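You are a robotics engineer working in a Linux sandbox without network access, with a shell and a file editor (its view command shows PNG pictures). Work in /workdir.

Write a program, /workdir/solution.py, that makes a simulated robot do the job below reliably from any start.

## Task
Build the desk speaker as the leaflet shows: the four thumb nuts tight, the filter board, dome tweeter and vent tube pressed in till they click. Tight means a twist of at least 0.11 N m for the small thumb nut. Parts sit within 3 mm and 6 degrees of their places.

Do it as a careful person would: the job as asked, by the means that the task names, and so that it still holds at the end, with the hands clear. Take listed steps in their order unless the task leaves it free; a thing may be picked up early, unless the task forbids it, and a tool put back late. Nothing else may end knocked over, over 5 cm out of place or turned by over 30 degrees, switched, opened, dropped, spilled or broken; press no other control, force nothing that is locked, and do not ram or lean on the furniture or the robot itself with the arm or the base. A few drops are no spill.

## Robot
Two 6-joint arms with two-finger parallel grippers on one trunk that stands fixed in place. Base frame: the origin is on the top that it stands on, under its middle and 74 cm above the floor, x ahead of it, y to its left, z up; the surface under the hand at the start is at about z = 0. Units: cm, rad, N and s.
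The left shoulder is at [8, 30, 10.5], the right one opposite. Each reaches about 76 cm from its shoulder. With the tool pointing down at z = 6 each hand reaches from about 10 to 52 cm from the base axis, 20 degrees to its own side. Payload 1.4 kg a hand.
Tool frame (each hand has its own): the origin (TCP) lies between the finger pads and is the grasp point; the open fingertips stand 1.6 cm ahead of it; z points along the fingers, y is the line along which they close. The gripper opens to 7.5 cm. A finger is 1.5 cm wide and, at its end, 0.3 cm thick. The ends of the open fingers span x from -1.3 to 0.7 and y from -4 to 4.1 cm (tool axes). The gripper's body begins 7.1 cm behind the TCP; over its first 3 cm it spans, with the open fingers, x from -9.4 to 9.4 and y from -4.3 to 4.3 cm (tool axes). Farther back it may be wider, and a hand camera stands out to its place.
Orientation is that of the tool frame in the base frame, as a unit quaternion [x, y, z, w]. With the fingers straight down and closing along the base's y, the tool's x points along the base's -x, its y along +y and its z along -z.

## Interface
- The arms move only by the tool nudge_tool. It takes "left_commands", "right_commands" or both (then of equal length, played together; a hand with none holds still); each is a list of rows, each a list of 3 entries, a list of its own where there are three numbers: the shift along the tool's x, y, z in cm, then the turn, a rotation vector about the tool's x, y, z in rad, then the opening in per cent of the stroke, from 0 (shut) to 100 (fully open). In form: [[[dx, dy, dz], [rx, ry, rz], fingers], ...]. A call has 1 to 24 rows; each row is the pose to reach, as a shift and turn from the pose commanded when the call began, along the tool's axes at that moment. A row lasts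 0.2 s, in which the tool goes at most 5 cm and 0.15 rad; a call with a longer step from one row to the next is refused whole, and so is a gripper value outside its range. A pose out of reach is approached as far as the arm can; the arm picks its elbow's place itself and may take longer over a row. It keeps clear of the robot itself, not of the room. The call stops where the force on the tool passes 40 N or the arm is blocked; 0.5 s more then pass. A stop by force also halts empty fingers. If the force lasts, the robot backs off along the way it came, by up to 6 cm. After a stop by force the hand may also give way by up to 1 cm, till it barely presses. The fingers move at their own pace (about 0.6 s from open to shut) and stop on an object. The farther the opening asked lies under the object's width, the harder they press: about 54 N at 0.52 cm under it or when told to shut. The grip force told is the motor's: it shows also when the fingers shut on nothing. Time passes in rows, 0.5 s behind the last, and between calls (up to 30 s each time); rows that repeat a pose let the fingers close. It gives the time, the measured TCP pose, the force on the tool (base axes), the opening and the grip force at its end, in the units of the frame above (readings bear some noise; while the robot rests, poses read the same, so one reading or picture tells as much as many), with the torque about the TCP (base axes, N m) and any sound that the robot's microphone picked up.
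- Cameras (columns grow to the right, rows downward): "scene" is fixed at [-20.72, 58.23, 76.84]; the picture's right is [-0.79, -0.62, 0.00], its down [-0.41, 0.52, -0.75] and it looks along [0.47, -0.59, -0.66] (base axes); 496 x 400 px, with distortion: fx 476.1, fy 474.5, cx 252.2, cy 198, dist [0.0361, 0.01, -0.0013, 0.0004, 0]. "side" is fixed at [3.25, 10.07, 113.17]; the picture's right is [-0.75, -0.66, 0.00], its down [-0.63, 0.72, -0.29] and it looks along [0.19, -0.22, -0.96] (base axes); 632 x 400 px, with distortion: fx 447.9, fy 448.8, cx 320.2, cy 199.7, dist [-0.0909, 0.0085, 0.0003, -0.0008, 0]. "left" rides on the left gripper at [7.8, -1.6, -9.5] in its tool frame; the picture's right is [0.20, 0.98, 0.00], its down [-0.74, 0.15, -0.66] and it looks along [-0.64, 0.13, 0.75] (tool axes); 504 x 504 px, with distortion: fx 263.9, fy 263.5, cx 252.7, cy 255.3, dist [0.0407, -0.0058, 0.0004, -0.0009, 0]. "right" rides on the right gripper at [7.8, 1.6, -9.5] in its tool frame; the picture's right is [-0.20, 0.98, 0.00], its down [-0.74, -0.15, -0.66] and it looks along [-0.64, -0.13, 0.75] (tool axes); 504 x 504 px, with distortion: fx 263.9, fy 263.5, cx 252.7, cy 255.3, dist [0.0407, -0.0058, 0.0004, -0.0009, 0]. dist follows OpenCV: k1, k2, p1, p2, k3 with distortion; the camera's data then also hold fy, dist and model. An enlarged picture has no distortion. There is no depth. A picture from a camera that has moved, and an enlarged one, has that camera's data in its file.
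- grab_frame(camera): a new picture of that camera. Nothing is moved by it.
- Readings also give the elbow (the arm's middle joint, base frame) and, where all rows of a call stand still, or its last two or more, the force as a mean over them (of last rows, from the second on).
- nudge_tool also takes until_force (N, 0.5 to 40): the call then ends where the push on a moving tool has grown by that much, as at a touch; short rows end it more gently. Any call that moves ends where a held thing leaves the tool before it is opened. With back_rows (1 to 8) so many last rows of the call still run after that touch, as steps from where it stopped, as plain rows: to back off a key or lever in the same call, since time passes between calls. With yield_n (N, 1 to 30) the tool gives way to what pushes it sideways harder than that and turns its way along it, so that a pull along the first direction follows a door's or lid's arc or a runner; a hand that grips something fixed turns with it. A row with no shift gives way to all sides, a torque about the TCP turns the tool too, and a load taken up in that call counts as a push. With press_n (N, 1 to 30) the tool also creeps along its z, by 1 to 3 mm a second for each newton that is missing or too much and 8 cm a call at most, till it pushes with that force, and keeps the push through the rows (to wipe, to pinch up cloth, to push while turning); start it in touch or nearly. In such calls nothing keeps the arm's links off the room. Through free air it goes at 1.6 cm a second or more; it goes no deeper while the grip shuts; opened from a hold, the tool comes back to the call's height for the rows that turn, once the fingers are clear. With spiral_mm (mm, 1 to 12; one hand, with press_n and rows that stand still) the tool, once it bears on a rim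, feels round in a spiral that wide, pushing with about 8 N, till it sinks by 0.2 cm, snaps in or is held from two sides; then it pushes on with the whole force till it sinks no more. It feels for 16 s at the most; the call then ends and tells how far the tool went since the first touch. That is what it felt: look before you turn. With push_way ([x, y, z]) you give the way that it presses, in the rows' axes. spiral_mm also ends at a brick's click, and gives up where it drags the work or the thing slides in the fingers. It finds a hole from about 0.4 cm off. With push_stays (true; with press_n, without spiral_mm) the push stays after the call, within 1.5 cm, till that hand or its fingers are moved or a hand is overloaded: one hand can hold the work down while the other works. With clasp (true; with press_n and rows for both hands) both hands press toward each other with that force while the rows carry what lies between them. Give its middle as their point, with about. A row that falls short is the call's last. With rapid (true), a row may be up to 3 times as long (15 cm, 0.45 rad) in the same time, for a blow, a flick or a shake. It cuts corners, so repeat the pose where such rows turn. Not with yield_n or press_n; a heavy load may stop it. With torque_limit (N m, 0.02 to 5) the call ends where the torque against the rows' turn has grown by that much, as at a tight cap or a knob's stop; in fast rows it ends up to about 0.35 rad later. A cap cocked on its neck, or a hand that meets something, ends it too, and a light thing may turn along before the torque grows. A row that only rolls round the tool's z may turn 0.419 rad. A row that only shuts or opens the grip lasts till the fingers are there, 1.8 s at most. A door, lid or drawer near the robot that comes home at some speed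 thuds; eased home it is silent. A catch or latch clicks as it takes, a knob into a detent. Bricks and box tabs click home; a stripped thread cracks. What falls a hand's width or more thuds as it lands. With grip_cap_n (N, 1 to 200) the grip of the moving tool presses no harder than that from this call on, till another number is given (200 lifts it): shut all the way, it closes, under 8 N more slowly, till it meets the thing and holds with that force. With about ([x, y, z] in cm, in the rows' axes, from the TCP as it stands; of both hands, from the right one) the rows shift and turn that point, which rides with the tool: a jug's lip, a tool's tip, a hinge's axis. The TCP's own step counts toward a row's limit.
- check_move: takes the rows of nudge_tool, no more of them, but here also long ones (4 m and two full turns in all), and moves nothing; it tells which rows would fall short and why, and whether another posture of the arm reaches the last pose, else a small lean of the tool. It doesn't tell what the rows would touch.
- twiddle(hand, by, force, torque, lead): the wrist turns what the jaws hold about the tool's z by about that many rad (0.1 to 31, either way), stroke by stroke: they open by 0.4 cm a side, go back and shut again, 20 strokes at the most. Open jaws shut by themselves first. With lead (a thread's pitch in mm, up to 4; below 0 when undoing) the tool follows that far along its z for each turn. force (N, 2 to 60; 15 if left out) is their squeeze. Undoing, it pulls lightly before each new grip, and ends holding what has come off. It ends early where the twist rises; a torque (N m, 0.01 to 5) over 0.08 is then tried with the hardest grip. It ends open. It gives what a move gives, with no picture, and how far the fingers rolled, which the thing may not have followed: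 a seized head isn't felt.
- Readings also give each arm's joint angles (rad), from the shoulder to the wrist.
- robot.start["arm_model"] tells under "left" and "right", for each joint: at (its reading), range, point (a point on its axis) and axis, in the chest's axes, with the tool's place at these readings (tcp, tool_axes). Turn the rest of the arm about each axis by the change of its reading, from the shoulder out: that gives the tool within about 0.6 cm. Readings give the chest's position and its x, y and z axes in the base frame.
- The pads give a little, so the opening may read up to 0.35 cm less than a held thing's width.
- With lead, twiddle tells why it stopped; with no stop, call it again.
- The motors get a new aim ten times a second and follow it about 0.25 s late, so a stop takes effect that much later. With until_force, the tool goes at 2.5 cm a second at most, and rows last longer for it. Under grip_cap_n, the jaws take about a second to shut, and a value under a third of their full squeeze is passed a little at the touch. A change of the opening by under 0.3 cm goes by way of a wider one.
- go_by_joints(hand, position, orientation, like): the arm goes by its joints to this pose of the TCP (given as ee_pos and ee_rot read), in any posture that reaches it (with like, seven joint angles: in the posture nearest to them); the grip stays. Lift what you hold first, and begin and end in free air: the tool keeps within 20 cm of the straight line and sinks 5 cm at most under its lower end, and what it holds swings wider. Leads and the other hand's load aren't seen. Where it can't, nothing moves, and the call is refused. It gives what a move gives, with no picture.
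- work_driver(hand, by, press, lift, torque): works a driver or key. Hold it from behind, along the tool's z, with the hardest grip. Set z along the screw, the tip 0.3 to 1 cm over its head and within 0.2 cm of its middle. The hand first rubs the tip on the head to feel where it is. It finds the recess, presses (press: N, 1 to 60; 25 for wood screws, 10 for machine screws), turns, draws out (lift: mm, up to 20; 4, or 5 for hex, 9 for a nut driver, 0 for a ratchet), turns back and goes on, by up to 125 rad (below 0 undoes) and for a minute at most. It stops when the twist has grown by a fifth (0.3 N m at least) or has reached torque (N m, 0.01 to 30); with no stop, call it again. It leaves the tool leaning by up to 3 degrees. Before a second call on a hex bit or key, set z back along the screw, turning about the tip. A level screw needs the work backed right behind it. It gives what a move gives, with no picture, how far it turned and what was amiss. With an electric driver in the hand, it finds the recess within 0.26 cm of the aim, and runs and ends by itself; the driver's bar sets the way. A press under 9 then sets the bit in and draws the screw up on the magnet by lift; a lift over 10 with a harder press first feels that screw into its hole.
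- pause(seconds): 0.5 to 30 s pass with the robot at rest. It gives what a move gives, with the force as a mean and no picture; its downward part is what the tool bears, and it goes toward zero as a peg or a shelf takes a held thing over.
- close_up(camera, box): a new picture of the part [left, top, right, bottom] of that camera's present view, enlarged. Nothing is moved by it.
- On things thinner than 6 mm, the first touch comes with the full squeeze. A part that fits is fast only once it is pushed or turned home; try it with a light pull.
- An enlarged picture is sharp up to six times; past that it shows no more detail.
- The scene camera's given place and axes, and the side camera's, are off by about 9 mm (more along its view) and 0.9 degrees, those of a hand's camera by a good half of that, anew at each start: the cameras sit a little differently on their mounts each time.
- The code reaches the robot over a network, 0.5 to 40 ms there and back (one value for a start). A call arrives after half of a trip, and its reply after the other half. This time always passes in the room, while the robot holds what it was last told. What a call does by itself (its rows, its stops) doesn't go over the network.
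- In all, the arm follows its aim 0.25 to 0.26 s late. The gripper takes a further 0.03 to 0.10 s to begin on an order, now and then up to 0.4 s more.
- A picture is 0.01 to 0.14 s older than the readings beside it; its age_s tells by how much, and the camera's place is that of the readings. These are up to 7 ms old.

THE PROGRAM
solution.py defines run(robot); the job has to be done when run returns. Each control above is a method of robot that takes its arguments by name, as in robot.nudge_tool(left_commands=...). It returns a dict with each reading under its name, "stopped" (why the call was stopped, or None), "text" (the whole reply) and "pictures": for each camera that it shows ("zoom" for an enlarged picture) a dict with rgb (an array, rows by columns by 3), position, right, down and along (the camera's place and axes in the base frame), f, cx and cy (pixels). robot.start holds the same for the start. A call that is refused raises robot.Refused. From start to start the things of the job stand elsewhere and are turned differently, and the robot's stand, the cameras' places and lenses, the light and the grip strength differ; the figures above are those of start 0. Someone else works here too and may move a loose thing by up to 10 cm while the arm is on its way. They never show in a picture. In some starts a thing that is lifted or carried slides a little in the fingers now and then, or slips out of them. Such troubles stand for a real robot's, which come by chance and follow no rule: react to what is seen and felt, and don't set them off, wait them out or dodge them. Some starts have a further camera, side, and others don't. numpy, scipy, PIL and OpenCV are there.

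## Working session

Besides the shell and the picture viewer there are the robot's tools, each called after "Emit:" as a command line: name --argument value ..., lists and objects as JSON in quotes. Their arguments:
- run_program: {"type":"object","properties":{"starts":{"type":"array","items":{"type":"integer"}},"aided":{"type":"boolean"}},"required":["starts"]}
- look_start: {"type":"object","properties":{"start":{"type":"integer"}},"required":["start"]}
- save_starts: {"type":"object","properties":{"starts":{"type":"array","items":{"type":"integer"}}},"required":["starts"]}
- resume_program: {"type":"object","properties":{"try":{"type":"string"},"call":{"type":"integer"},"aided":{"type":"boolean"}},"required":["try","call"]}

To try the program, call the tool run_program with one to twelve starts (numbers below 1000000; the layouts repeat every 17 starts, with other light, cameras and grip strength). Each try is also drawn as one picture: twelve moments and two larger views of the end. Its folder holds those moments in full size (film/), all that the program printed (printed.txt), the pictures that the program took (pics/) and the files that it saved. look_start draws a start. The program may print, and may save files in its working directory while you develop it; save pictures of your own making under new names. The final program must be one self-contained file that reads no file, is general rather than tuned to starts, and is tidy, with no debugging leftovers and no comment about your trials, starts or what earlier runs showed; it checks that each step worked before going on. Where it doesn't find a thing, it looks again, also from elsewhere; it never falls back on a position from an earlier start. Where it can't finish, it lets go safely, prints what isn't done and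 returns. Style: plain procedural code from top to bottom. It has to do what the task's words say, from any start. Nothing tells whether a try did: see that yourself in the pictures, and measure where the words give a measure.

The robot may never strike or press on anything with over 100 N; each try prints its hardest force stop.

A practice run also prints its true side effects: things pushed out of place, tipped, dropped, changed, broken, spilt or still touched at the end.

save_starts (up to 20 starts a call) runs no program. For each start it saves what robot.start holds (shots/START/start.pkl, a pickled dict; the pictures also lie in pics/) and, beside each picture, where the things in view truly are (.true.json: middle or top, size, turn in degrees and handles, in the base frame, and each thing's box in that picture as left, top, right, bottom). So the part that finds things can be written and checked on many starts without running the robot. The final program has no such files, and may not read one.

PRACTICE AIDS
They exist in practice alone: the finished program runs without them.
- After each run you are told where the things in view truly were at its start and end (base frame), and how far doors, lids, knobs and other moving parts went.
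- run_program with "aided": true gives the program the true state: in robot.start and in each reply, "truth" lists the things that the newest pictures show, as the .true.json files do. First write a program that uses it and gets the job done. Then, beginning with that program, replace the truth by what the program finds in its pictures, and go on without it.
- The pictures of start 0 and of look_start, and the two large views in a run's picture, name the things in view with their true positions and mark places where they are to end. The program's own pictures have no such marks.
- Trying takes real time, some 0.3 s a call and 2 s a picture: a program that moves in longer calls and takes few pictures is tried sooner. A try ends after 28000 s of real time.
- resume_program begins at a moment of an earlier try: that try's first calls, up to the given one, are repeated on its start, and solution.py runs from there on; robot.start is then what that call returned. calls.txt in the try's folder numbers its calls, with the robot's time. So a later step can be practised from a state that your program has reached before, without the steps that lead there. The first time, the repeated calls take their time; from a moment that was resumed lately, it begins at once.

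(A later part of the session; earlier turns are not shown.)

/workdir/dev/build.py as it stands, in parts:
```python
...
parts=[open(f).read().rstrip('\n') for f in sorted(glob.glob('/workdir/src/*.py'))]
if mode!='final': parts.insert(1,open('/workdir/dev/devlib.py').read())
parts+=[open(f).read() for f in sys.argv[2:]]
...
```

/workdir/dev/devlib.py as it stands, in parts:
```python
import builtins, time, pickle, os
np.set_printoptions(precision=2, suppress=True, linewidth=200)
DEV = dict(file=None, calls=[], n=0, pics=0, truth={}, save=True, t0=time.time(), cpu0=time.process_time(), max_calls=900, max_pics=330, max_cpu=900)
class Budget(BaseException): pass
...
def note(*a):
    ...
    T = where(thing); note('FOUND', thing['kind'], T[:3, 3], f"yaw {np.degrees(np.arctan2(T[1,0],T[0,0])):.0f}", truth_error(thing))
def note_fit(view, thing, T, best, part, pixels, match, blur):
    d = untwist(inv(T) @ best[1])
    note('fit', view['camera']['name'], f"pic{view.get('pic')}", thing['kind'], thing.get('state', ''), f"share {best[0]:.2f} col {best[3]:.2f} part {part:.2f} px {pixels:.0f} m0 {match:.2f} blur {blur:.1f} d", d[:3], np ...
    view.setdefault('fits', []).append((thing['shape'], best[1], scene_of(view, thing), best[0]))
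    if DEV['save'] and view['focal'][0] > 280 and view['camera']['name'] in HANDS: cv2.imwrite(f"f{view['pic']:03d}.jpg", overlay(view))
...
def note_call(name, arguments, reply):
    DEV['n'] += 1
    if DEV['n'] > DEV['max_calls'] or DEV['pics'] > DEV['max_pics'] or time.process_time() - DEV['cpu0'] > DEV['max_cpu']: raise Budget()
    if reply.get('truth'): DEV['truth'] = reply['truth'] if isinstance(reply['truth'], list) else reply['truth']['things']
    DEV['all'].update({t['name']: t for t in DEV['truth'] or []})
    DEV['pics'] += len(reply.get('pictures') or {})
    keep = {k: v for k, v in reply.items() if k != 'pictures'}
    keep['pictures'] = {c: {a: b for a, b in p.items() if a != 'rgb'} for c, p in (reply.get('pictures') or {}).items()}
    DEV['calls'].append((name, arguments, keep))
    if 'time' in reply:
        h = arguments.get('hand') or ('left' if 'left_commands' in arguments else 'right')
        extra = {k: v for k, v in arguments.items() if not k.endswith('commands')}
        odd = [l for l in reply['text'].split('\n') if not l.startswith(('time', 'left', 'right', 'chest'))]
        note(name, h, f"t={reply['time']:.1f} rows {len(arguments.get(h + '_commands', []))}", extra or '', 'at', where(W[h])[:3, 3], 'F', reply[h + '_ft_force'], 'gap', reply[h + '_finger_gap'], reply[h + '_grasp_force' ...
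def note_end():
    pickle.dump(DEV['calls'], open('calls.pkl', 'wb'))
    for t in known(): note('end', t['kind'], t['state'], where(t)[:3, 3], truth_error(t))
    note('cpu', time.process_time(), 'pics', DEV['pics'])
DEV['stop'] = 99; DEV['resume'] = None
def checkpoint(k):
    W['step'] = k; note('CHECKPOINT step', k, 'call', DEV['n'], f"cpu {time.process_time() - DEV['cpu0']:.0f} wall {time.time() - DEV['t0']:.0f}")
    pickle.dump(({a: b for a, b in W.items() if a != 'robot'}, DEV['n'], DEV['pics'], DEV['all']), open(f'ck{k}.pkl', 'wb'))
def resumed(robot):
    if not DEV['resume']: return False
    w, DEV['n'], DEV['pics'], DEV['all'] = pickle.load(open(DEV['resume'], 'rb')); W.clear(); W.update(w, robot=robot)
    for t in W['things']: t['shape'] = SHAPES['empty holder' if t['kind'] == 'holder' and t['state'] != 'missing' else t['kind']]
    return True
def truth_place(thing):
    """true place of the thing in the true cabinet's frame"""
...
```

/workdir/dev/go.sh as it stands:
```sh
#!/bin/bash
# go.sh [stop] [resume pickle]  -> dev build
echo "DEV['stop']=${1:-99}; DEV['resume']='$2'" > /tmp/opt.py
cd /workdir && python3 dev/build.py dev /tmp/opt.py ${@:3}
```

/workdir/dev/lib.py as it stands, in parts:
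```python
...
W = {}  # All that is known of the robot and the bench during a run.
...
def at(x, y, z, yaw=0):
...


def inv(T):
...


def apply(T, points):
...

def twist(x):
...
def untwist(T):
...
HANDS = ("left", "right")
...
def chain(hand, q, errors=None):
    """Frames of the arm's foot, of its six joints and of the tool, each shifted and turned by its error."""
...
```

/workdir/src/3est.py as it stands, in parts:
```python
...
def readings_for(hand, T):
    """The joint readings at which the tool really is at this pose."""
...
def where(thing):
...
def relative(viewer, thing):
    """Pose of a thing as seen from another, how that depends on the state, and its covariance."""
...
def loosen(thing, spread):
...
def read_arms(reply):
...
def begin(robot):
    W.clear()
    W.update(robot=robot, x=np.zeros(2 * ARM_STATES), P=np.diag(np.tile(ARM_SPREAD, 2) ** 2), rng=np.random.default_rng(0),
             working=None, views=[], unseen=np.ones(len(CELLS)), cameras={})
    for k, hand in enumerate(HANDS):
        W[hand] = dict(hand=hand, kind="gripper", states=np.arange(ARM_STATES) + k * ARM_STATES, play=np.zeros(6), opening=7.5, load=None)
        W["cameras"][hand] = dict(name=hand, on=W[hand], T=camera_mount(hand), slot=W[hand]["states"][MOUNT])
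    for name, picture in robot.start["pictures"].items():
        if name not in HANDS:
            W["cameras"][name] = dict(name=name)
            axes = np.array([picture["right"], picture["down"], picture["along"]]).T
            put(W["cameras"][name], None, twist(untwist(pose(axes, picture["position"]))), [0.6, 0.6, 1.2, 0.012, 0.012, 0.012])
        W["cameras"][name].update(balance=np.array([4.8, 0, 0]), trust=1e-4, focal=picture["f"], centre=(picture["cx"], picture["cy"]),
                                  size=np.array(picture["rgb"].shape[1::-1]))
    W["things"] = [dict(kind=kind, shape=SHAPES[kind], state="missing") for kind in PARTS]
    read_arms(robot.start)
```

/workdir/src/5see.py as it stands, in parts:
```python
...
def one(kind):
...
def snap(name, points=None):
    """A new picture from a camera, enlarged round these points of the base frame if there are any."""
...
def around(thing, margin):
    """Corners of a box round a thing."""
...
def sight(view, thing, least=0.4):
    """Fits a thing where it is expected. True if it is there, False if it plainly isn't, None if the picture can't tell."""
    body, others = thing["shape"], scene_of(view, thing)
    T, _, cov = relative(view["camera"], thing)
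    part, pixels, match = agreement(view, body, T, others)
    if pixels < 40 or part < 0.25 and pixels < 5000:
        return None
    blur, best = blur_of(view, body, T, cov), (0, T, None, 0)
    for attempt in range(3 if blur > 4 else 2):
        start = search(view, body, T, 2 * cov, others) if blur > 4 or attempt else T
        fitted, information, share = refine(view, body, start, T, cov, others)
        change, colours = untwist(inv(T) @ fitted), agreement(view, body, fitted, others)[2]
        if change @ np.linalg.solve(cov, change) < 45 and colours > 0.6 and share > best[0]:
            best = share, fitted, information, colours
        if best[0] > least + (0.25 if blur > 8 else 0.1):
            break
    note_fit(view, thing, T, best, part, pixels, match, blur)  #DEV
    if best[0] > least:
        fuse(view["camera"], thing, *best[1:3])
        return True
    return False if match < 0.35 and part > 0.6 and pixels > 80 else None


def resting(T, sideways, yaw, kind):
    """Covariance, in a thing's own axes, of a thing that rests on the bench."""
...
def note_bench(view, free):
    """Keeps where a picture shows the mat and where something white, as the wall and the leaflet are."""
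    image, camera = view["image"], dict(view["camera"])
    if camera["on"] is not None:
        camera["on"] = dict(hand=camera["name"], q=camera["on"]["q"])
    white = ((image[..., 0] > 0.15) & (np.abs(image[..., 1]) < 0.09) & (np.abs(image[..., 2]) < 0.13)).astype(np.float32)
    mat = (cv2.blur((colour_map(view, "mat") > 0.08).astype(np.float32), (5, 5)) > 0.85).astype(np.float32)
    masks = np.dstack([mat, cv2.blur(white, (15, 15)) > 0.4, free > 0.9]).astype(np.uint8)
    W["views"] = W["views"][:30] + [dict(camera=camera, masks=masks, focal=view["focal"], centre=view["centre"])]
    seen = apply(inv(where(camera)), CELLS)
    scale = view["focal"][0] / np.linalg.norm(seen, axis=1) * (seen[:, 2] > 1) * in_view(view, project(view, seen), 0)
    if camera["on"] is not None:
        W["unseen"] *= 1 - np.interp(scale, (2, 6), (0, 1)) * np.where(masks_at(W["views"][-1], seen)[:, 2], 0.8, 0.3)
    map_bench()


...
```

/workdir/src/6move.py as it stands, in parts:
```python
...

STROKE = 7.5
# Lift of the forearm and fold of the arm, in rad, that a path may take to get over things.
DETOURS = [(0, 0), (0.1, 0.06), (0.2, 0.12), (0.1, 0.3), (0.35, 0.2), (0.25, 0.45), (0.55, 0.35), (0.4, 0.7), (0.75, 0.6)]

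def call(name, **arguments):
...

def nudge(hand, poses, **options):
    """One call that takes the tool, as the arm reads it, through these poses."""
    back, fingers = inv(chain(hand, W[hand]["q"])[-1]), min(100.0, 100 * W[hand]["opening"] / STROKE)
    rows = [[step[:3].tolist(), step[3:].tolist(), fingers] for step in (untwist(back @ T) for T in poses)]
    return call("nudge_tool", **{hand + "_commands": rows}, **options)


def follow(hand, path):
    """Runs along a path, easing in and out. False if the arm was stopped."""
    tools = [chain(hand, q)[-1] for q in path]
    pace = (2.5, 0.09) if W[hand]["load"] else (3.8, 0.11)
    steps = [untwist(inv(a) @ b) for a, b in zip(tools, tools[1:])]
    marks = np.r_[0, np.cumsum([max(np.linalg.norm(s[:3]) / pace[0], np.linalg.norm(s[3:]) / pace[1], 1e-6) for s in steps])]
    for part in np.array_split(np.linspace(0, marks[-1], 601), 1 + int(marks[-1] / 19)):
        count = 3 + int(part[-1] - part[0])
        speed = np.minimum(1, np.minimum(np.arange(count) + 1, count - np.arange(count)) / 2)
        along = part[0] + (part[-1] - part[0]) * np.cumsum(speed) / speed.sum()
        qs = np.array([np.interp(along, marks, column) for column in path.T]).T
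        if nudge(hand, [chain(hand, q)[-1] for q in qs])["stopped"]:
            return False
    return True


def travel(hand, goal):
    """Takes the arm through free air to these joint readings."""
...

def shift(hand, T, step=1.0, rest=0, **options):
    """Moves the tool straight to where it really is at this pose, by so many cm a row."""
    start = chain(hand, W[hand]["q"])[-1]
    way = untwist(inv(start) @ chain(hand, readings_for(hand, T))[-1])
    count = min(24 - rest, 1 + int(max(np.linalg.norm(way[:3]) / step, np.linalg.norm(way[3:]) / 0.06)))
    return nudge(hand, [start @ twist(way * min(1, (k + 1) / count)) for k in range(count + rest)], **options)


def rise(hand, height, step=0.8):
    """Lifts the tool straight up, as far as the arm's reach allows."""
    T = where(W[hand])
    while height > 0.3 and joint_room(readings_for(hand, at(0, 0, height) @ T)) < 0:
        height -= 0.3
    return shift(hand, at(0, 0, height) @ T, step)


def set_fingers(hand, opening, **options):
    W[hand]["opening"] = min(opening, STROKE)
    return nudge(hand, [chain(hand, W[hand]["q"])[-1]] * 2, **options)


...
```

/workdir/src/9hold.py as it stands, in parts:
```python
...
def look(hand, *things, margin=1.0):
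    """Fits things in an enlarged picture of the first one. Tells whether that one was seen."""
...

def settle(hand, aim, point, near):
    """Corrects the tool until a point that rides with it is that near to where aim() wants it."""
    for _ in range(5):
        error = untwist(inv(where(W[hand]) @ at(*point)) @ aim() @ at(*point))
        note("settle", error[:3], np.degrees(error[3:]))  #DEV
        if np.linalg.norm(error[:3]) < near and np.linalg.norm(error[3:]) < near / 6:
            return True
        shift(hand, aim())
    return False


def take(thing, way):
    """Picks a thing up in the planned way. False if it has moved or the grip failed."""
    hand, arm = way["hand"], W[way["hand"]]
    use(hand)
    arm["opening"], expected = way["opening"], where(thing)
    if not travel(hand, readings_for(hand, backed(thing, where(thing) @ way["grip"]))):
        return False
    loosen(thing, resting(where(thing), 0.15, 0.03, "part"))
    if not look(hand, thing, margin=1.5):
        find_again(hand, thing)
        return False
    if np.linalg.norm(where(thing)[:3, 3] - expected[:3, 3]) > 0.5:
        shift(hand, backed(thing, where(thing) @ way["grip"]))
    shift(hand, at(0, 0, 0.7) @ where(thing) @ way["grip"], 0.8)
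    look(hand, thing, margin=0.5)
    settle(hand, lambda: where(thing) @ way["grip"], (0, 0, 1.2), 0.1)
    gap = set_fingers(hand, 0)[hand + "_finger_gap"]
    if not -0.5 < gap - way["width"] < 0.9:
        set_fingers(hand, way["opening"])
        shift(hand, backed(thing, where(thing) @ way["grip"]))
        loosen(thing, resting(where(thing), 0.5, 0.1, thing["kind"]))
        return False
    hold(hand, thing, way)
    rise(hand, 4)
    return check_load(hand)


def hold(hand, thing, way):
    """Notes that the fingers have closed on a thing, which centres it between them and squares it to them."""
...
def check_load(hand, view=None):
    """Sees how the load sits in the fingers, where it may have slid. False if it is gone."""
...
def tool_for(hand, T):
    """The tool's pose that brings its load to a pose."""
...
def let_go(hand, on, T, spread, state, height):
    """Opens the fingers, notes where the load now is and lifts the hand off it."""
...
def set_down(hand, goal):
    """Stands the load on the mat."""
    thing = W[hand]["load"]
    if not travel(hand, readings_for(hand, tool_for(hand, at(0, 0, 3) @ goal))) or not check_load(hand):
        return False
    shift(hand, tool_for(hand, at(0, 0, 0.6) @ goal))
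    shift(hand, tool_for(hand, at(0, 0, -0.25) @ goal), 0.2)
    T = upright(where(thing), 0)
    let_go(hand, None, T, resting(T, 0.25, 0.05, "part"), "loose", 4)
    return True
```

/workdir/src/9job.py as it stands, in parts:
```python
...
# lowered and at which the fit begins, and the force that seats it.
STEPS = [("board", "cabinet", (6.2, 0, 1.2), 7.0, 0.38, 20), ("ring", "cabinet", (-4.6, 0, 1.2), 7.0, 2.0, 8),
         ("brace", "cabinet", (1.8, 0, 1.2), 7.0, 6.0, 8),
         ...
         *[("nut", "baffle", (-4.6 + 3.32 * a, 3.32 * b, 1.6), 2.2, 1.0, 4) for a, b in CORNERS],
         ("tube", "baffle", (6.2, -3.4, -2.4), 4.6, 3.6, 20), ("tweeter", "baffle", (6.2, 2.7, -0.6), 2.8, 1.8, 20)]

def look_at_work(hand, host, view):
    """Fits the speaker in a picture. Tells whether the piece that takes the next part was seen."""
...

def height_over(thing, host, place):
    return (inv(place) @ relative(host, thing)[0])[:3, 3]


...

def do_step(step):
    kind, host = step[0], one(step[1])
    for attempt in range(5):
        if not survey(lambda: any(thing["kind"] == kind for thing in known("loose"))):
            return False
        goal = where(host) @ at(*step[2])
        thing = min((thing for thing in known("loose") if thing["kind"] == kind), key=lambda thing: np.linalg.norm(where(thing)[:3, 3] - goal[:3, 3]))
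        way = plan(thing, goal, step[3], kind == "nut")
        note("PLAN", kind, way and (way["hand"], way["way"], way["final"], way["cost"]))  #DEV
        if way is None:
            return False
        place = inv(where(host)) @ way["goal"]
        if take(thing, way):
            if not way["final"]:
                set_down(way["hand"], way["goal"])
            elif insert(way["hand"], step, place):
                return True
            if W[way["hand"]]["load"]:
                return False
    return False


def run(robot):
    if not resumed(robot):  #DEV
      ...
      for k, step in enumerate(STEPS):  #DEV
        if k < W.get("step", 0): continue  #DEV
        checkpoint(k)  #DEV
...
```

```bash
cd /workdir
python3 - <<'EOF'
def sub(f,a,b):
    s=open(f).read(); assert s.count(a)==1,(f,a,s.count(a)); open(f,'w').write(s.replace(a,b))
f='src/6move.py'
s=open(f).read()
i=s.index('def nudge('); j=s.index('def follow(')
s=s[:i]+'''def nudge(hand, poses, **options):
    """One call that commands the tool, as the arm reads it, through these poses."""
    arm = W[hand]
    back, fingers = inv(arm["aimed"]), min(100.0, 100 * arm["opening"] / STROKE)
    rows = [[step[:3].tolist(), step[3:].tolist(), fingers] for step in (untwist(back @ T) for T in poses)]
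    reply = call("nudge_tool", **{hand + "_commands": rows}, **options)
    arm["aimed"] = chain(hand, arm["q"])[-1] if reply["stopped"] else poses[-1]
    return reply


'''+s[j:]
i=s.index('def shift('); j=s.index('def rise(')
s=s[:i]+'''def line(hand, T, step, most=24):
    """Poses on the straight way to where the tool really is at T, so many cm apart."""
    start = W[hand]["aimed"]
    way = untwist(inv(start) @ chain(hand, readings_for(hand, T))[-1])
    count = min(most, 1 + int(max(np.linalg.norm(way[:3]) / step, np.linalg.norm(way[3:]) / 0.06)))
    return [start @ twist(way * (k + 1) / count) for k in range(count)]


def shift(hand, T, step=1.2, **options):
    return nudge(hand, line(hand, T, step), **options)


def land(hand, T, step=1.2):
    """Goes to a pose in free air and shakes off the joints' friction there; what is left over is the arm's sag."""
    q = readings_for(hand, T)
    nudge(hand, line(hand, T, step, 14) + [chain(hand, q + SHAKE * share)[-1] for share in (1, -0.9, 0.75, -0.6, 0.45, -0.3, 0.15, 0)])
    W[hand]["aimed"] = chain(hand, W[hand]["q"])[-1]


'''+s[j:]
s=s.replace('return nudge(hand, [chain(hand, W[hand]["q"])[-1]] * 2, **options)','return nudge(hand, [W[hand]["aimed"]] * 2, **options)')
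s=s.replace('def rise(hand, height, step=0.8):','def rise(hand, height, step=1.2):')
s=s.replace('pace = (2.5, 0.09) if W[hand]["load"] else (3.8, 0.11)','pace = (3.4, 0.11) if W[hand]["load"] else (4.2, 0.125)')
s=s.replace('1 + int(marks[-1] / 19)','1 + int(marks[-1] / 21.5)')
s=s.replace('''STROKE = 7.5
''','''STROKE = 7.5
SHAKE = np.array([0.014, 0.02, -0.018, 0.018, 0.014, 0.014])
''')
open(f,'w').write(s)
sub('src/3est.py','''    read_arms(robot.start)
''','''    read_arms(robot.start)
    for hand in HANDS:
        W[hand]["aimed"] = chain(hand, W[hand]["q"])[-1]
''')
f='src/9hold.py'
s=open(f).read()
i=s.index('def settle('); j=s.index('def take(')
s=s[:i]+'''def settle(hand, T, point, near, tries=3):
    """Lands the tool at a pose, and again while a point that rides with it is farther off than that."""
    for _ in range(tries):
        land(hand, T)
        error = apply(T, point) - apply(where(W[hand]), point)
        note("settle", error, np.degrees(untwist(inv(where(W[hand])) @ T)[3:]))  #DEV
        if np.linalg.norm(error * (1, 1, 0.7)) < near:
            break


'''+s[j:]
s=s.replace('''    shift(hand, at(0, 0, 0.7) @ where(thing) @ way["grip"], 0.8)
    look(hand, thing, margin=0.5)
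    settle(hand, lambda: where(thing) @ way["grip"], (0, 0, 1.2), 0.1)
''','''    land(hand, at(0, 0, 0.4) @ where(thing) @ way["grip"])
    if way["width"] < 2 or thing["kind"] == "baffle":
        look(hand, thing, margin=0.5)
    settle(hand, where(thing) @ way["grip"], (0, 0, 1.2), 0.1)
''')
s=s.replace('''    shift(hand, tool_for(hand, at(0, 0, 0.6) @ goal))
    shift(hand, tool_for(hand, at(0, 0, -0.25) @ goal), 0.2)
''','''    land(hand, tool_for(hand, at(0, 0, 0.6) @ goal))
    shift(hand, tool_for(hand, at(0, 0, -0.4) @ goal), 0.25)
    shift(hand, where(W[hand]))
''')
s=s.replace('''    hold(hand, thing, way)
    rise(hand, 4)
''','''    hold(hand, thing, way)
    rise(hand, 4, 1.0)
''')
open(f,'w').write(s)

f='src/9job.py'
s=open(f).read()
i=s.index('def height_over('); j=s.index('def do_step(')
s=s[:i]+'''def misfit(job):
    """Shift and turn of the part from its place."""
    return untwist(inv(job["place"]) @ relative(job["host"], job["thing"])[0])


def aim(job, height, sideways=(0, 0), lean=(0, 0)):
    """The tool's pose with the part so high over its place."""
    mouth = where(job["host"]) @ job["place"] @ at(*sideways, height)
    return tool_for(job["hand"], mouth @ twist((0, 0, 0, *lean, 0)))


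def inspect(job, margin=None):
    """Looks at the part in the fingers and at where it is to go. False if the part is gone."""
    view = snap(job["hand"], None if margin is None else around(job["thing"], margin))
    look_at_work(job["hand"], job["host"], view)
    return check_load(job["hand"], view)


def wiggle(job, height, radius, lean=0.0):
    """Circles with the part pressed lightly toward a height, so that it drops into its hole as it passes."""
    poses, bearing = [], W["rng"].uniform(0, 2 * np.pi)
    for k in range(24):
        size, angle = radius * np.interp(k, (0, 8, 20, 23), (0.45, 1, 0.4, 0)), bearing + k * 2 * np.pi / 5.6
        tilt = lean * np.interp(k, (12, 21), (1, 0)) * np.array([np.cos(bearing), np.sin(bearing)])
        T = aim(job, height - 0.2 * k / 23, size * np.array([np.cos(angle), np.sin(angle)]), tilt)
        poses.append(chain(job["hand"], readings_for(job["hand"], T))[-1])
    return nudge(job["hand"], poses)


def enter(job, entry):
    """Starts the part in its hole. False if it stays on the rim or is gone."""
    hand, depth = job["hand"], min(0.35, 0.5 * entry)
    for radius, lean in ((0.45, 0), (0.55, 0.06), (0.4, 0), (0.7, 0.08), (0.55, 0.04)):
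        land(hand, aim(job, entry + 0.6))
        if not inspect(job, 1.5):
            return False
        settle(hand, aim(job, entry + 0.25), relative(W[hand], job["thing"])[0][:3, 3], 0.07)
        shift(hand, aim(job, entry - 0.75), 0.25)
        note("ENTER plain", job["thing"]["kind"], misfit(job)[:3] - (0, 0, entry), np.degrees(misfit(job)[3:]))  #DEV
        if misfit(job)[2] > entry - depth:
            wiggle(job, entry - 0.6, radius, lean)
            note("ENTER wiggle", job["thing"]["kind"], radius, lean, misfit(job)[:3] - (0, 0, entry), np.degrees(misfit(job)[3:]))  #DEV
        if misfit(job)[2] < entry - depth:
            return True
    return False


def push_home(job, force, clicks):
    """Pushes the part down until it bears, or until it clicks if it is one that does."""
    for push in (force, 1.5 * force, 2 * force):
        reply = shift(job["hand"], aim(job, -0.3 - push / 7), 0.5, until_force=push)
        note("PUSH", job["thing"]["kind"], push, misfit(job)[:3], np.degrees(misfit(job)[3:]))  #DEV
        if not reply["stopped"]:
            shift(job["hand"], where(W[job["hand"]]))
        if "snap" in reply["text"] if clicks else misfit(job)[2] < 0.15:
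            return True
    return False


def screw(job):
    hand = job["hand"]
    for _ in range(3):
        reply = call("twiddle", hand=hand, by=31, force=20, torque=0.16, lead=1.5)
        W[hand]["aimed"] = chain(hand, W[hand]["q"])[-1]
        snap(hand, around(job["thing"], 1.5))
        note("TWIDDLE", misfit(job), truth_place(job["thing"]))  #DEV
        if "twist" in reply["text"]:
            return True
    return True


def insert(hand, step, place):
    """Brings the load over its place and pushes it home."""
    kind, host, _, high, entry, force = step
    job = dict(hand=hand, thing=W[hand]["load"], host=one(host), place=place)
    if not travel(hand, readings_for(hand, aim(job, high))):
        return False
    loosen(one("cabinet"), resting(where(one("cabinet")), 0.1, 0.01, "cabinet"))
    if not inspect(job):
        return False
    if high - entry > 2:
        land(hand, aim(job, high))
    if not enter(job, entry):
        return False
    done = screw(job) if kind == "nut" else push_home(job, force, kind in ("board", "tube", "tweeter"))
    let_go(hand, job["host"], place, [0.03, 0.03, 0.2, 0.005, 0.005, 0.01], "fitted", high)
    look(hand, job["thing"])
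    note("PLACED", kind, done, misfit(job)[:3], truth_place(job["thing"]))  #DEV
    return True


'''+s[j:]
s=s.replace('0.38, 20)','0.38, 14)').replace('3.6, 20)','3.6, 14)').replace('1.8, 20)]','1.8, 14)]')
s=s.replace('''        if k < W.get("step", 0): continue  #DEV''','''        if k < W.get("step", 0) or k in DEV["skip"].get(START, ()): continue  #DEV''')
open(f,'w').write(s)
sub('src/5see.py','note_fit(view, thing, T, best, part, pixels, match, blur)','note_fit(view, thing, T, best, part, pixels, match, blur, cov, others)')
sub('src/5see.py','and colours > 0.6 and','and colours > 0.5 and')
sub('dev/devlib.py','''def note_fit(view, thing, T, best, part, pixels, match, blur):
''','''START = int(os.getcwd().split('start')[-1]) if 'start' in os.getcwd() else -1
DEV['skip'] = {}; DEV['fits'] = []
def note_fit(view, thing, T, best, part, pixels, match, blur, cov, others):
    DEV['fits'].append(dict(n=DEV['n'], pic=view['pic'], camera=view['camera']['name'], balance=view['balance'], kind=thing['kind'], state=thing.get('state'), body=thing['shape'], T=T, cov=cov, others=others, fitted=best[1], share=best[0]))
''')
sub('dev/devlib.py','''    pickle.dump(DEV['calls'], open('calls.pkl', 'wb'))
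''','''    pickle.dump(DEV['calls'], open('calls.pkl', 'wb')); pickle.dump(DEV['fits'], open('fits.pkl', 'wb'))
''')
sub('dev/devlib.py',"    note('cpu', time.process_time(), 'pics', DEV['pics'])","    note('cpu', time.process_time(), 'pics', DEV['pics'], 'wall', time.time() - DEV['t0'])")
sub('dev/devlib.py',"extra = {k: v for k, v in arguments.items() if not k.endswith('commands')}","extra = {k: v for k, v in arguments.items() if not k.endswith('commands') and k != 'hand'}")
sub('dev/devlib.py',"or time.process_time() - DEV['cpu0'] > DEV['max_cpu']:","or time.process_time() - DEV['cpu0'] > DEV['max_cpu'] or time.time() - DEV['t0'] > DEV['max_wall']:")
sub('dev/devlib.py',"max_cpu=900)","max_cpu=900, max_wall=2400)")
sub('src/5see.py','masks = np.dstack([mat, cv2.blur(white, (15, 15)) > 0.4, free > 0.9]).astype(np.uint8)','masks = np.dstack([mat, cv2.blur(white, (15, 15)) > 0.4, free > 0.9]).astype(np.uint8)')
sub('dev/devlib.py',"    pickle.dump(({a: b for a, b in W.items() if a != 'robot'}, DEV['n'], DEV['pics'], DEV['all']), open(f'ck{k}.pkl', 'wb'))","    pickle.dump(({a: b for a, b in W.items() if a != 'robot'}, DEV['n'], DEV['pics'], DEV['all']), gzip.open(f'ck{k}.pkl', 'wb', 1))")
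sub('dev/devlib.py',"pickle.load(open(DEV['resume'], 'rb'))","pickle.load(gzip.open(DEV['resume'], 'rb'))")
sub('dev/devlib.py',"import builtins, time, pickle, os","import builtins, time, pickle, os, gzip")
EOF
echo "DEV['skip']={4:(0,1,2), 11:(0,1,2), 6:(0,1,2), 3:(0,1)}; DEV['max_wall']=1300" > /tmp/x.py; dev/go.sh 99 "" /tmp/x.py
```

```text
(no output)
```

Emit:
run_program --starts '[3,4,6,11,0,14]' --aided true

```text
start 3: the program crashed; ended at 216 s after 137 calls; force stops 0; side effects: none; picture: runs/010_start3/film.png
truly, at the start (base frame, cm): desk speaker cabinet middle [16.0, -3.7, 3.6], turned 78.0 degrees; damping ring middle [44.5, -46.1, 1.1], turned -172.0 degrees; window brace middle [30.0, -20.5, 3.6], turned -90.0 degrees; walnut dowel middle [44.0, -12.2, 1.5], turned 20.0 degrees; walnut dowel middle [37.3, -12.9, 1.5], turned -56.0 degrees; walnut dowel middle [29.9, 10.7, 1.5], turned 64.0 degrees; walnut dowel middle [41.2, -14.1, 1.5], turned 101.0 degrees; front baffle middle [43.0, 28.7, 2.5], turned -90.0 degrees; bass driver middle [17.2, 18.8, 3.5], turned -108.0 degrees; filter board middle [45.7, -27.9, 1.3], turned -76.0 degrees; small thumb nut middle [44.1, -40.5, 0.7], turned 162.0 degrees; small thumb nut middle [31.1, -37.1, 0.7], turned 29.0 degrees; small thumb nut middle [25.1, -43.8, 0.7], turned 62.0 degrees; small thumb nut middle [31.2, -7.8, 0.7], turned -4.0 degrees; dome tweeter middle [24.0, 34.3, 1.4], turned 14.0 degrees; bass vent tube middle [45.9, -3.6, 2.3], turned 136.0 degrees
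truly, at the end (base frame, cm): desk speaker cabinet middle [16.0, -3.7, 3.6], turned 78.0 degrees; damping ring middle [44.5, -46.1, 1.1], turned -172.0 degrees; window brace middle [16.4, -1.9, 4.2], turned -102.0 degrees; walnut dowel middle [16.6, 0.9, 2.0], turned 4.0 degrees; walnut dowel middle [19.9, -13.7, 8.7], turned -24.0 degrees; walnut dowel middle [8.0, -10.6, 8.7], turned 96.0 degrees; walnut dowel middle [23.8, 5.1, 6.9], turned 133.0 degrees; front baffle middle [43.0, 28.7, 2.5], turned -90.0 degrees; bass driver middle [17.2, 18.8, 3.5], turned -108.0 degrees; filter board middle [45.7, -27.9, 1.3], turned -76.0 degrees; small thumb nut middle [31.1, -37.1, 0.7], turned 29.0 degrees; small thumb nut middle [25.1, -43.8, 0.7], turned 62.0 degrees; small thumb nut middle [31.2, -7.8, 0.7], turned -4.0 degrees; dome tweeter middle [24.0, 34.3, 1.4], turned 14.0 degrees; bass vent tube middle [45.9, -3.6, 2.3], turned 136.0 degrees
Traceback (most recent call last):
  File "solution.py", line 1508, in run
    if k >= DEV["stop"] or not do_step(step): break  #DEV
                               ~~~~~~~^^^^^^
  File "solution.py", line 1489, in do_step
    if take(thing, way):
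       ~~~~^^^^^^^^^^^^
  File "solution.py", line 1288, in take
    use(hand)
    ~~~^^^^^^
  File "solution.py", line 1050, in use
    park(W["working"])
    ~~~~^^^^^^^^^^^^^^
  File "solution.py", line 1043, in park
    if clearance(hand, [q], riding_points(hand), obstacles(hand))[0] > 1.5 and travel(hand, q):
                                                                               ~~~~~~^^^^^^^^^
  File "solution.py", line 997, in travel
    return path is not None and follow(hand, path)
                                ~~~~~~^^^^^^^^^^^^
  File "solution.py", line 986, in follow
    if nudge(hand, [chain(hand, q)[-1] for q in qs])["stopped"]:
       ~~~~~^^^^^^^^^^^^^^^^^^^^^^^^^^^^^^^^^^^^^^^^
  File "solution.py", line 970, in nudge
    reply = call("nudge_tool", **{hand + "_commands": rows}, **options)
  File "solution.py", line 869, in call
    reply = getattr(W["robot"], name)(**arguments)
Refused: row 1 steps farther than a row can; nothing moved

start 4: the program ran to its end; ended at 204 s after 97 calls; force stops 0; side effects: none; picture: runs/010_start4/film.png
truly, at the start (base frame, cm): desk speaker cabinet middle [33.7, 24.2, 3.6], turned -92.0 degrees; damping ring middle [53.9, -15.7, 1.1], turned -1.0 degrees; window brace middle [35.0, 4.5, 3.6], turned -90.0 degrees; walnut dowel middle [38.6, -16.7, 1.5], turned 134.0 degrees; walnut dowel middle [41.2, -9.9, 1.5], turned 11.0 degrees; walnut dowel middle [43.4, 32.5, 1.5], turned -178.0 degrees; walnut dowel middle [47.3, -5.1, 1.5], turned 8.0 degrees; front baffle middle [53.5, 59.7, 2.5], turned -131.0 degrees; bass driver middle [25.5, 46.7, 3.5], turned -85.0 degrees; filter board middle [19.3, 18.5, 1.3], turned 82.0 degrees; small thumb nut middle [27.5, -22.0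, 0.7], turned 65.0 degrees; small thumb nut middle [20.7, 11.1, 0.7], turned 172.0 degrees; small thumb nut middle [23.6, 2.2, 0.7], turned 79.0 degrees; small thumb nut middle [46.9, 8.1, 0.7], turned -89.0 degrees; dome tweeter middle [13.6, 46.7, 1.4], turned 12.0 degrees; bass vent tube middle [26.3, 8.7, 2.3], turned -95.0 degrees
truly, at the end (base frame, cm): desk speaker cabinet middle [33.7, 24.2, 3.6], turned -92.0 degrees; damping ring middle [53.9, -15.7, 1.1], turned -1.0 degrees; window brace middle [35.0, 4.5, 3.6], turned -90.0 degrees; walnut dowel middle [27.5, 14.1, 6.9], turned 146.0 degrees; walnut dowel middle [43.4, 32.5, 1.5], turned -178.0 degrees; walnut dowel middle [28.3, 34.7, 6.9], turned 51.0 degrees; front baffle middle [53.5, 59.7, 2.5], turned -131.0 degrees; bass driver middle [25.5, 46.7, 3.5], turned -85.0 degrees; filter board middle [19.3, 18.5, 1.3], turned 82.0 degrees; small thumb nut middle [27.5, -22.0, 0.7], turned 65.0 degrees; small thumb nut middle [20.7, 11.1, 0.7], turned 172.0 degrees; small thumb nut middle [23.6, 2.2, 0.7], turned 79.0 degrees; small thumb nut middle [46.9, 8.1, 0.7], turned -89.0 degrees; dome tweeter middle [13.6, 46.7, 1.4], turned 12.0 degrees; bass vent tube middle [26.3, 8.7, 2.3], turned -95.0 degrees

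start 6: the program ran to its end; ended at 308 s after 173 calls; force stops 0; side effects: sp bass is still touched; picture: runs/010_start6/film.png
truly, at the start (base frame, cm): desk speaker cabinet middle [21.6, 0.5, 3.6], turned 66.0 degrees; damping ring middle [58.5, -35.9, 1.1], turned 119.0 degrees; window brace middle [35.0, -15.5, 3.6], turned -90.0 degrees; walnut dowel middle [50.9, -6.4, 1.5], turned -76.0 degrees; walnut dowel middle [48.1, -19.7, 1.5], turned -73.0 degrees; walnut dowel middle [14.8, -15.9, 1.5], turned -156.0 degrees; walnut dowel middle [49.7, -26.9, 1.5], turned 113.0 degrees; front baffle middle [50.6, 42.6, 2.5], turned 158.0 degrees; bass driver middle [42.8, 21.4, 3.5], turned -9.0 degrees; filter board middle [49.1, 0.2, 1.3], turned -94.0 degrees; small thumb nut middle [46.6, -39.5, 0.7], turned 53.0 degrees; small thumb nut middle [30.1, -29.5, 0.7], turned -115.0 degrees; small thumb nut middle [35.9, -7.1, 0.7], turned -12.0 degrees; small thumb nut middle [53.2, -24.7, 0.7], turned 177.0 degrees; dome tweeter middle [31.6, 22.7, 1.4], turned -77.0 degrees; bass vent tube middle [53.7, -17.2, 2.3], turned 95.0 degrees
truly, at the end (base frame, cm): desk speaker cabinet middle [21.6, 0.5, 3.6], turned 66.0 degrees; damping ring middle [58.5, -35.9, 1.1], turned 119.0 degrees; window brace middle [35.0, -15.5, 3.6], turned -90.0 degrees; walnut dowel middle [31.1, 7.5, 6.9], turned -34.0 degrees; walnut dowel middle [12.1, -6.6, 6.9], turned -13.0 degrees; front baffle middle [21.7, 0.5, 8.5], turned 66.0 degrees; bass driver middle [19.8, -4.1, 9.4], turned -30.0 degrees; filter board middle [49.1, 0.2, 1.3], turned -94.0 degrees; small thumb nut middle [46.6, -39.5, 0.7], turned 53.0 degrees; small thumb nut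 middle [30.1, -29.5, 0.7], turned -115.0 degrees; small thumb nut middle [35.9, -7.1, 0.7], turned -12.0 degrees; small thumb nut middle [53.2, -24.7, 0.7], turned 177.0 degrees; dome tweeter middle [31.6, 22.7, 1.4], turned -77.0 degrees; bass vent tube middle [53.7, -17.2, 2.3], turned 95.0 degrees

start 11: the program ran to its end; ended at 134 s after 60 calls; force stops 0; side effects: none; picture: runs/010_start11/film.png
truly, at the start (base frame, cm): desk speaker cabinet middle [31.7, 22.6, 3.6], turned -87.0 degrees; damping ring middle [52.7, -4.8, 1.1], turned -20.0 degrees; window brace middle [35.0, 4.5, 3.6], turned -90.0 degrees; walnut dowel middle [15.7, 18.8, 1.5], turned -90.0 degrees; walnut dowel middle [50.3, 15.3, 1.5], turned 93.0 degrees; walnut dowel middle [48.6, 30.1, 1.5], turned -108.0 degrees; walnut dowel middle [41.5, 25.1, 1.5], turned -101.0 degrees; front baffle middle [48.0, 53.7, 2.5], turned -90.0 degrees; bass driver middle [23.9, 45.1, 3.5], turned -18.0 degrees; filter board middle [55.0, -17.0, 1.3], turned -119.0 degrees; small thumb nut middle [50.5, 19.2, 0.7], turned -37.0 degrees; small thumb nut middle [16.4, 15.7, 0.7], turned 171.0 degrees; small thumb nut middle [44.2, 16.9, 0.7], turned 157.0 degrees; small thumb nut middle [29.5, -14.7, 0.7], turned -80.0 degrees; dome tweeter middle [28.4, 62.1, 1.4], turned 117.0 degrees; bass vent tube middle [43.5, 32.4, 2.3], turned -22.0 degrees
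truly, at the end (base frame, cm): desk speaker cabinet middle [31.7, 22.6, 3.6], turned -87.0 degrees; damping ring middle [52.7, -4.8, 1.1], turned -20.0 degrees; window brace middle [35.0, 4.5, 3.6], turned -90.0 degrees; walnut dowel middle [15.7, 18.8, 1.5], turned -90.0 degrees; walnut dowel middle [25.4, 32.6, 6.9], turned -145.0 degrees; walnut dowel middle [48.6, 30.1, 1.5], turned -108.0 degrees; walnut dowel middle [41.5, 25.1, 1.5], turned -101.0 degrees; front baffle middle [48.0, 53.7, 2.5], turned -90.0 degrees; bass driver middle [23.9, 45.1, 3.5], turned -18.0 degrees; filter board middle [55.0, -17.0, 1.3], turned -119.0 degrees; small thumb nut middle [50.5, 19.2, 0.7], turned -37.0 degrees; small thumb nut middle [16.4, 15.7, 0.7], turned 171.0 degrees; small thumb nut middle [44.2, 16.9, 0.7], turned 157.0 degrees; small thumb nut middle [29.5, -14.7, 0.7], turned -80.0 degrees; dome tweeter middle [28.4, 62.1, 1.4], turned 117.0 degrees; bass vent tube middle [43.5, 32.4, 2.3], turned -22.0 degrees

start 0: the program ran to its end; ended at 287 s after 137 calls; force stops 0; side effects: sp brace is still touched; picture: runs/010_start0/film.png
truly, at the start (base frame, cm): desk speaker cabinet middle [18.9, -12.8, 3.6], turned 95.0 degrees; damping ring middle [54.1, -47.3, 1.1], turned 64.0 degrees; window brace middle [35.0, -25.5, 3.6], turned -90.0 degrees; walnut dowel middle [52.7, -24.6, 1.5], turned 3.0 degrees; walnut dowel middle [43.4, -36.2, 1.5], turned 70.0 degrees; walnut dowel middle [26.3, -33.6, 1.5], turned -37.0 degrees; front baffle middle [28.8, 31.6, 1.9], turned -177.0 degrees; bass driver middle [25.0, 7.4, 3.5], turned -175.0 degrees; filter board middle [46.1, -18.4, 1.3], turned -16.0 degrees; small thumb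 nut middle [29.8, -4.4, 0.7], turned 56.0 degrees; small thumb nut middle [50.8, -34.2, 0.7], turned -95.0 degrees; small thumb nut middle [19.3, -39.5, 0.7], turned -120.0 degrees; small thumb nut middle [47.5, -44.2, 0.7], turned -127.0 degrees; dome tweeter middle [46.0, -0.6, 1.4], turned 160.0 degrees; bass vent tube middle [47.3, -8.6, 2.3], turned 12.0 degrees; leaflet middle [65.9, -2.7, 13.3], turned -90.0 degrees
truly, at the end (base frame, cm): desk speaker cabinet middle [18.8, -12.8, 3.6], turned 96.0 degrees; damping ring middle [19.3, -17.4, 2.3], turned 84.0 degrees; window brace middle [18.8, -10.9, 10.1], turned -85.0 degrees; walnut dowel middle [52.7, -24.6, 1.5], turned 3.0 degrees; walnut dowel middle [43.4, -36.2, 1.5], turned 70.0 degrees; walnut dowel middle [23.9, -30.2, 1.5], turned -117.0 degrees; walnut dowel middle [26.3, -33.6, 1.5], turned -37.0 degrees; front baffle middle [28.8, 31.6, 1.9], turned -177.0 degrees; bass driver middle [25.0, 7.4, 3.5], turned -175.0 degrees; filter board middle [18.2, -6.6, 2.5], turned 96.0 degrees; small thumb nut middle [29.8, -4.4, 0.7], turned 56.0 degrees; small thumb nut middle [50.8, -34.2, 0.7], turned -95.0 degrees; small thumb nut middle [47.5, -44.2, 0.7], turned -127.0 degrees; dome tweeter middle [46.0, -0.6, 1.4], turned 160.0 degrees; bass vent tube middle [47.3, -8.6, 2.3], turned 12.0 degrees

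start 14: the program ran to its end; ended at 227 s after 121 calls; force stops 0; side effects: none; picture: runs/010_start14/film.png
truly, at the start (base frame, cm): desk speaker cabinet middle [31.1, 26.1, 3.6], turned 5.0 degrees; damping ring middle [32.7, 12.6, 1.1], turned -145.0 degrees; window brace middle [35.0, 4.5, 3.6], turned -90.0 degrees; walnut dowel middle [58.2, -18.0, 1.5], turned 103.0 degrees; walnut dowel middle [41.0, 13.3, 1.5], turned 176.0 degrees; walnut dowel middle [33.2, -19.6, 1.5], turned 119.0 degrees; walnut dowel middle [22.6, 11.9, 1.5], turned -18.0 degrees; front baffle middle [40.8, 66.2, 2.2], turned -88.0 degrees; bass driver middle [39.1, 45.9, 3.5], turned -75.0 degrees; filter board middle [46.4, 11.3, 1.3], turned 71.0 degrees; small thumb nut middle [57.6, -0.9, 0.7], turned 139.0 degrees; small thumb nut middle [15.8, 20.0, 0.7], turned 86.0 degrees; small thumb nut middle [36.1, -9.5, 0.7], turned -108.0 degrees; small thumb nut middle [23.8, 8.5, 0.7], turned 68.0 degrees; dome tweeter middle [14.8, 48.3, 1.4], turned -125.0 degrees; bass vent tube middle [47.7, 19.8, 2.3], turned 69.0 degrees
truly, at the end (base frame, cm): desk speaker cabinet middle [31.1, 26.1, 3.6], turned 5.0 degrees; damping ring middle [26.4, 25.8, 2.3], turned -128.0 degrees; window brace middle [32.9, 26.3, 4.2], turned -175.0 degrees; walnut dowel middle [58.2, -18.0, 1.5], turned 103.0 degrees; walnut dowel middle [41.0, 13.3, 1.5], turned 176.0 degrees; walnut dowel middle [33.2, -19.6, 1.5], turned 119.0 degrees; walnut dowel middle [21.3, 19.5, 6.9], turned -12.0 degrees; front baffle middle [40.8, 66.2, 2.2], turned -88.0 degrees; bass driver middle [39.1, 45.9, 3.5], turned -75.0 degrees; filter board middle [35.9, 26.5, 2.9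], turned 7.0 degrees; small thumb nut middle [57.6, -0.9, 0.7], turned 139.0 degrees; small thumb nut middle [15.8, 20.0, 0.7], turned 86.0 degrees; small thumb nut middle [36.1, -9.5, 0.7], turned -108.0 degrees; small thumb nut middle [23.8, 8.5, 0.7], turned 68.0 degrees; dome tweeter middle [14.8, 48.3, 1.4], turned -125.0 degrees; bass vent tube middle [47.7, 19.8, 2.3], turned 69.0 degrees
```

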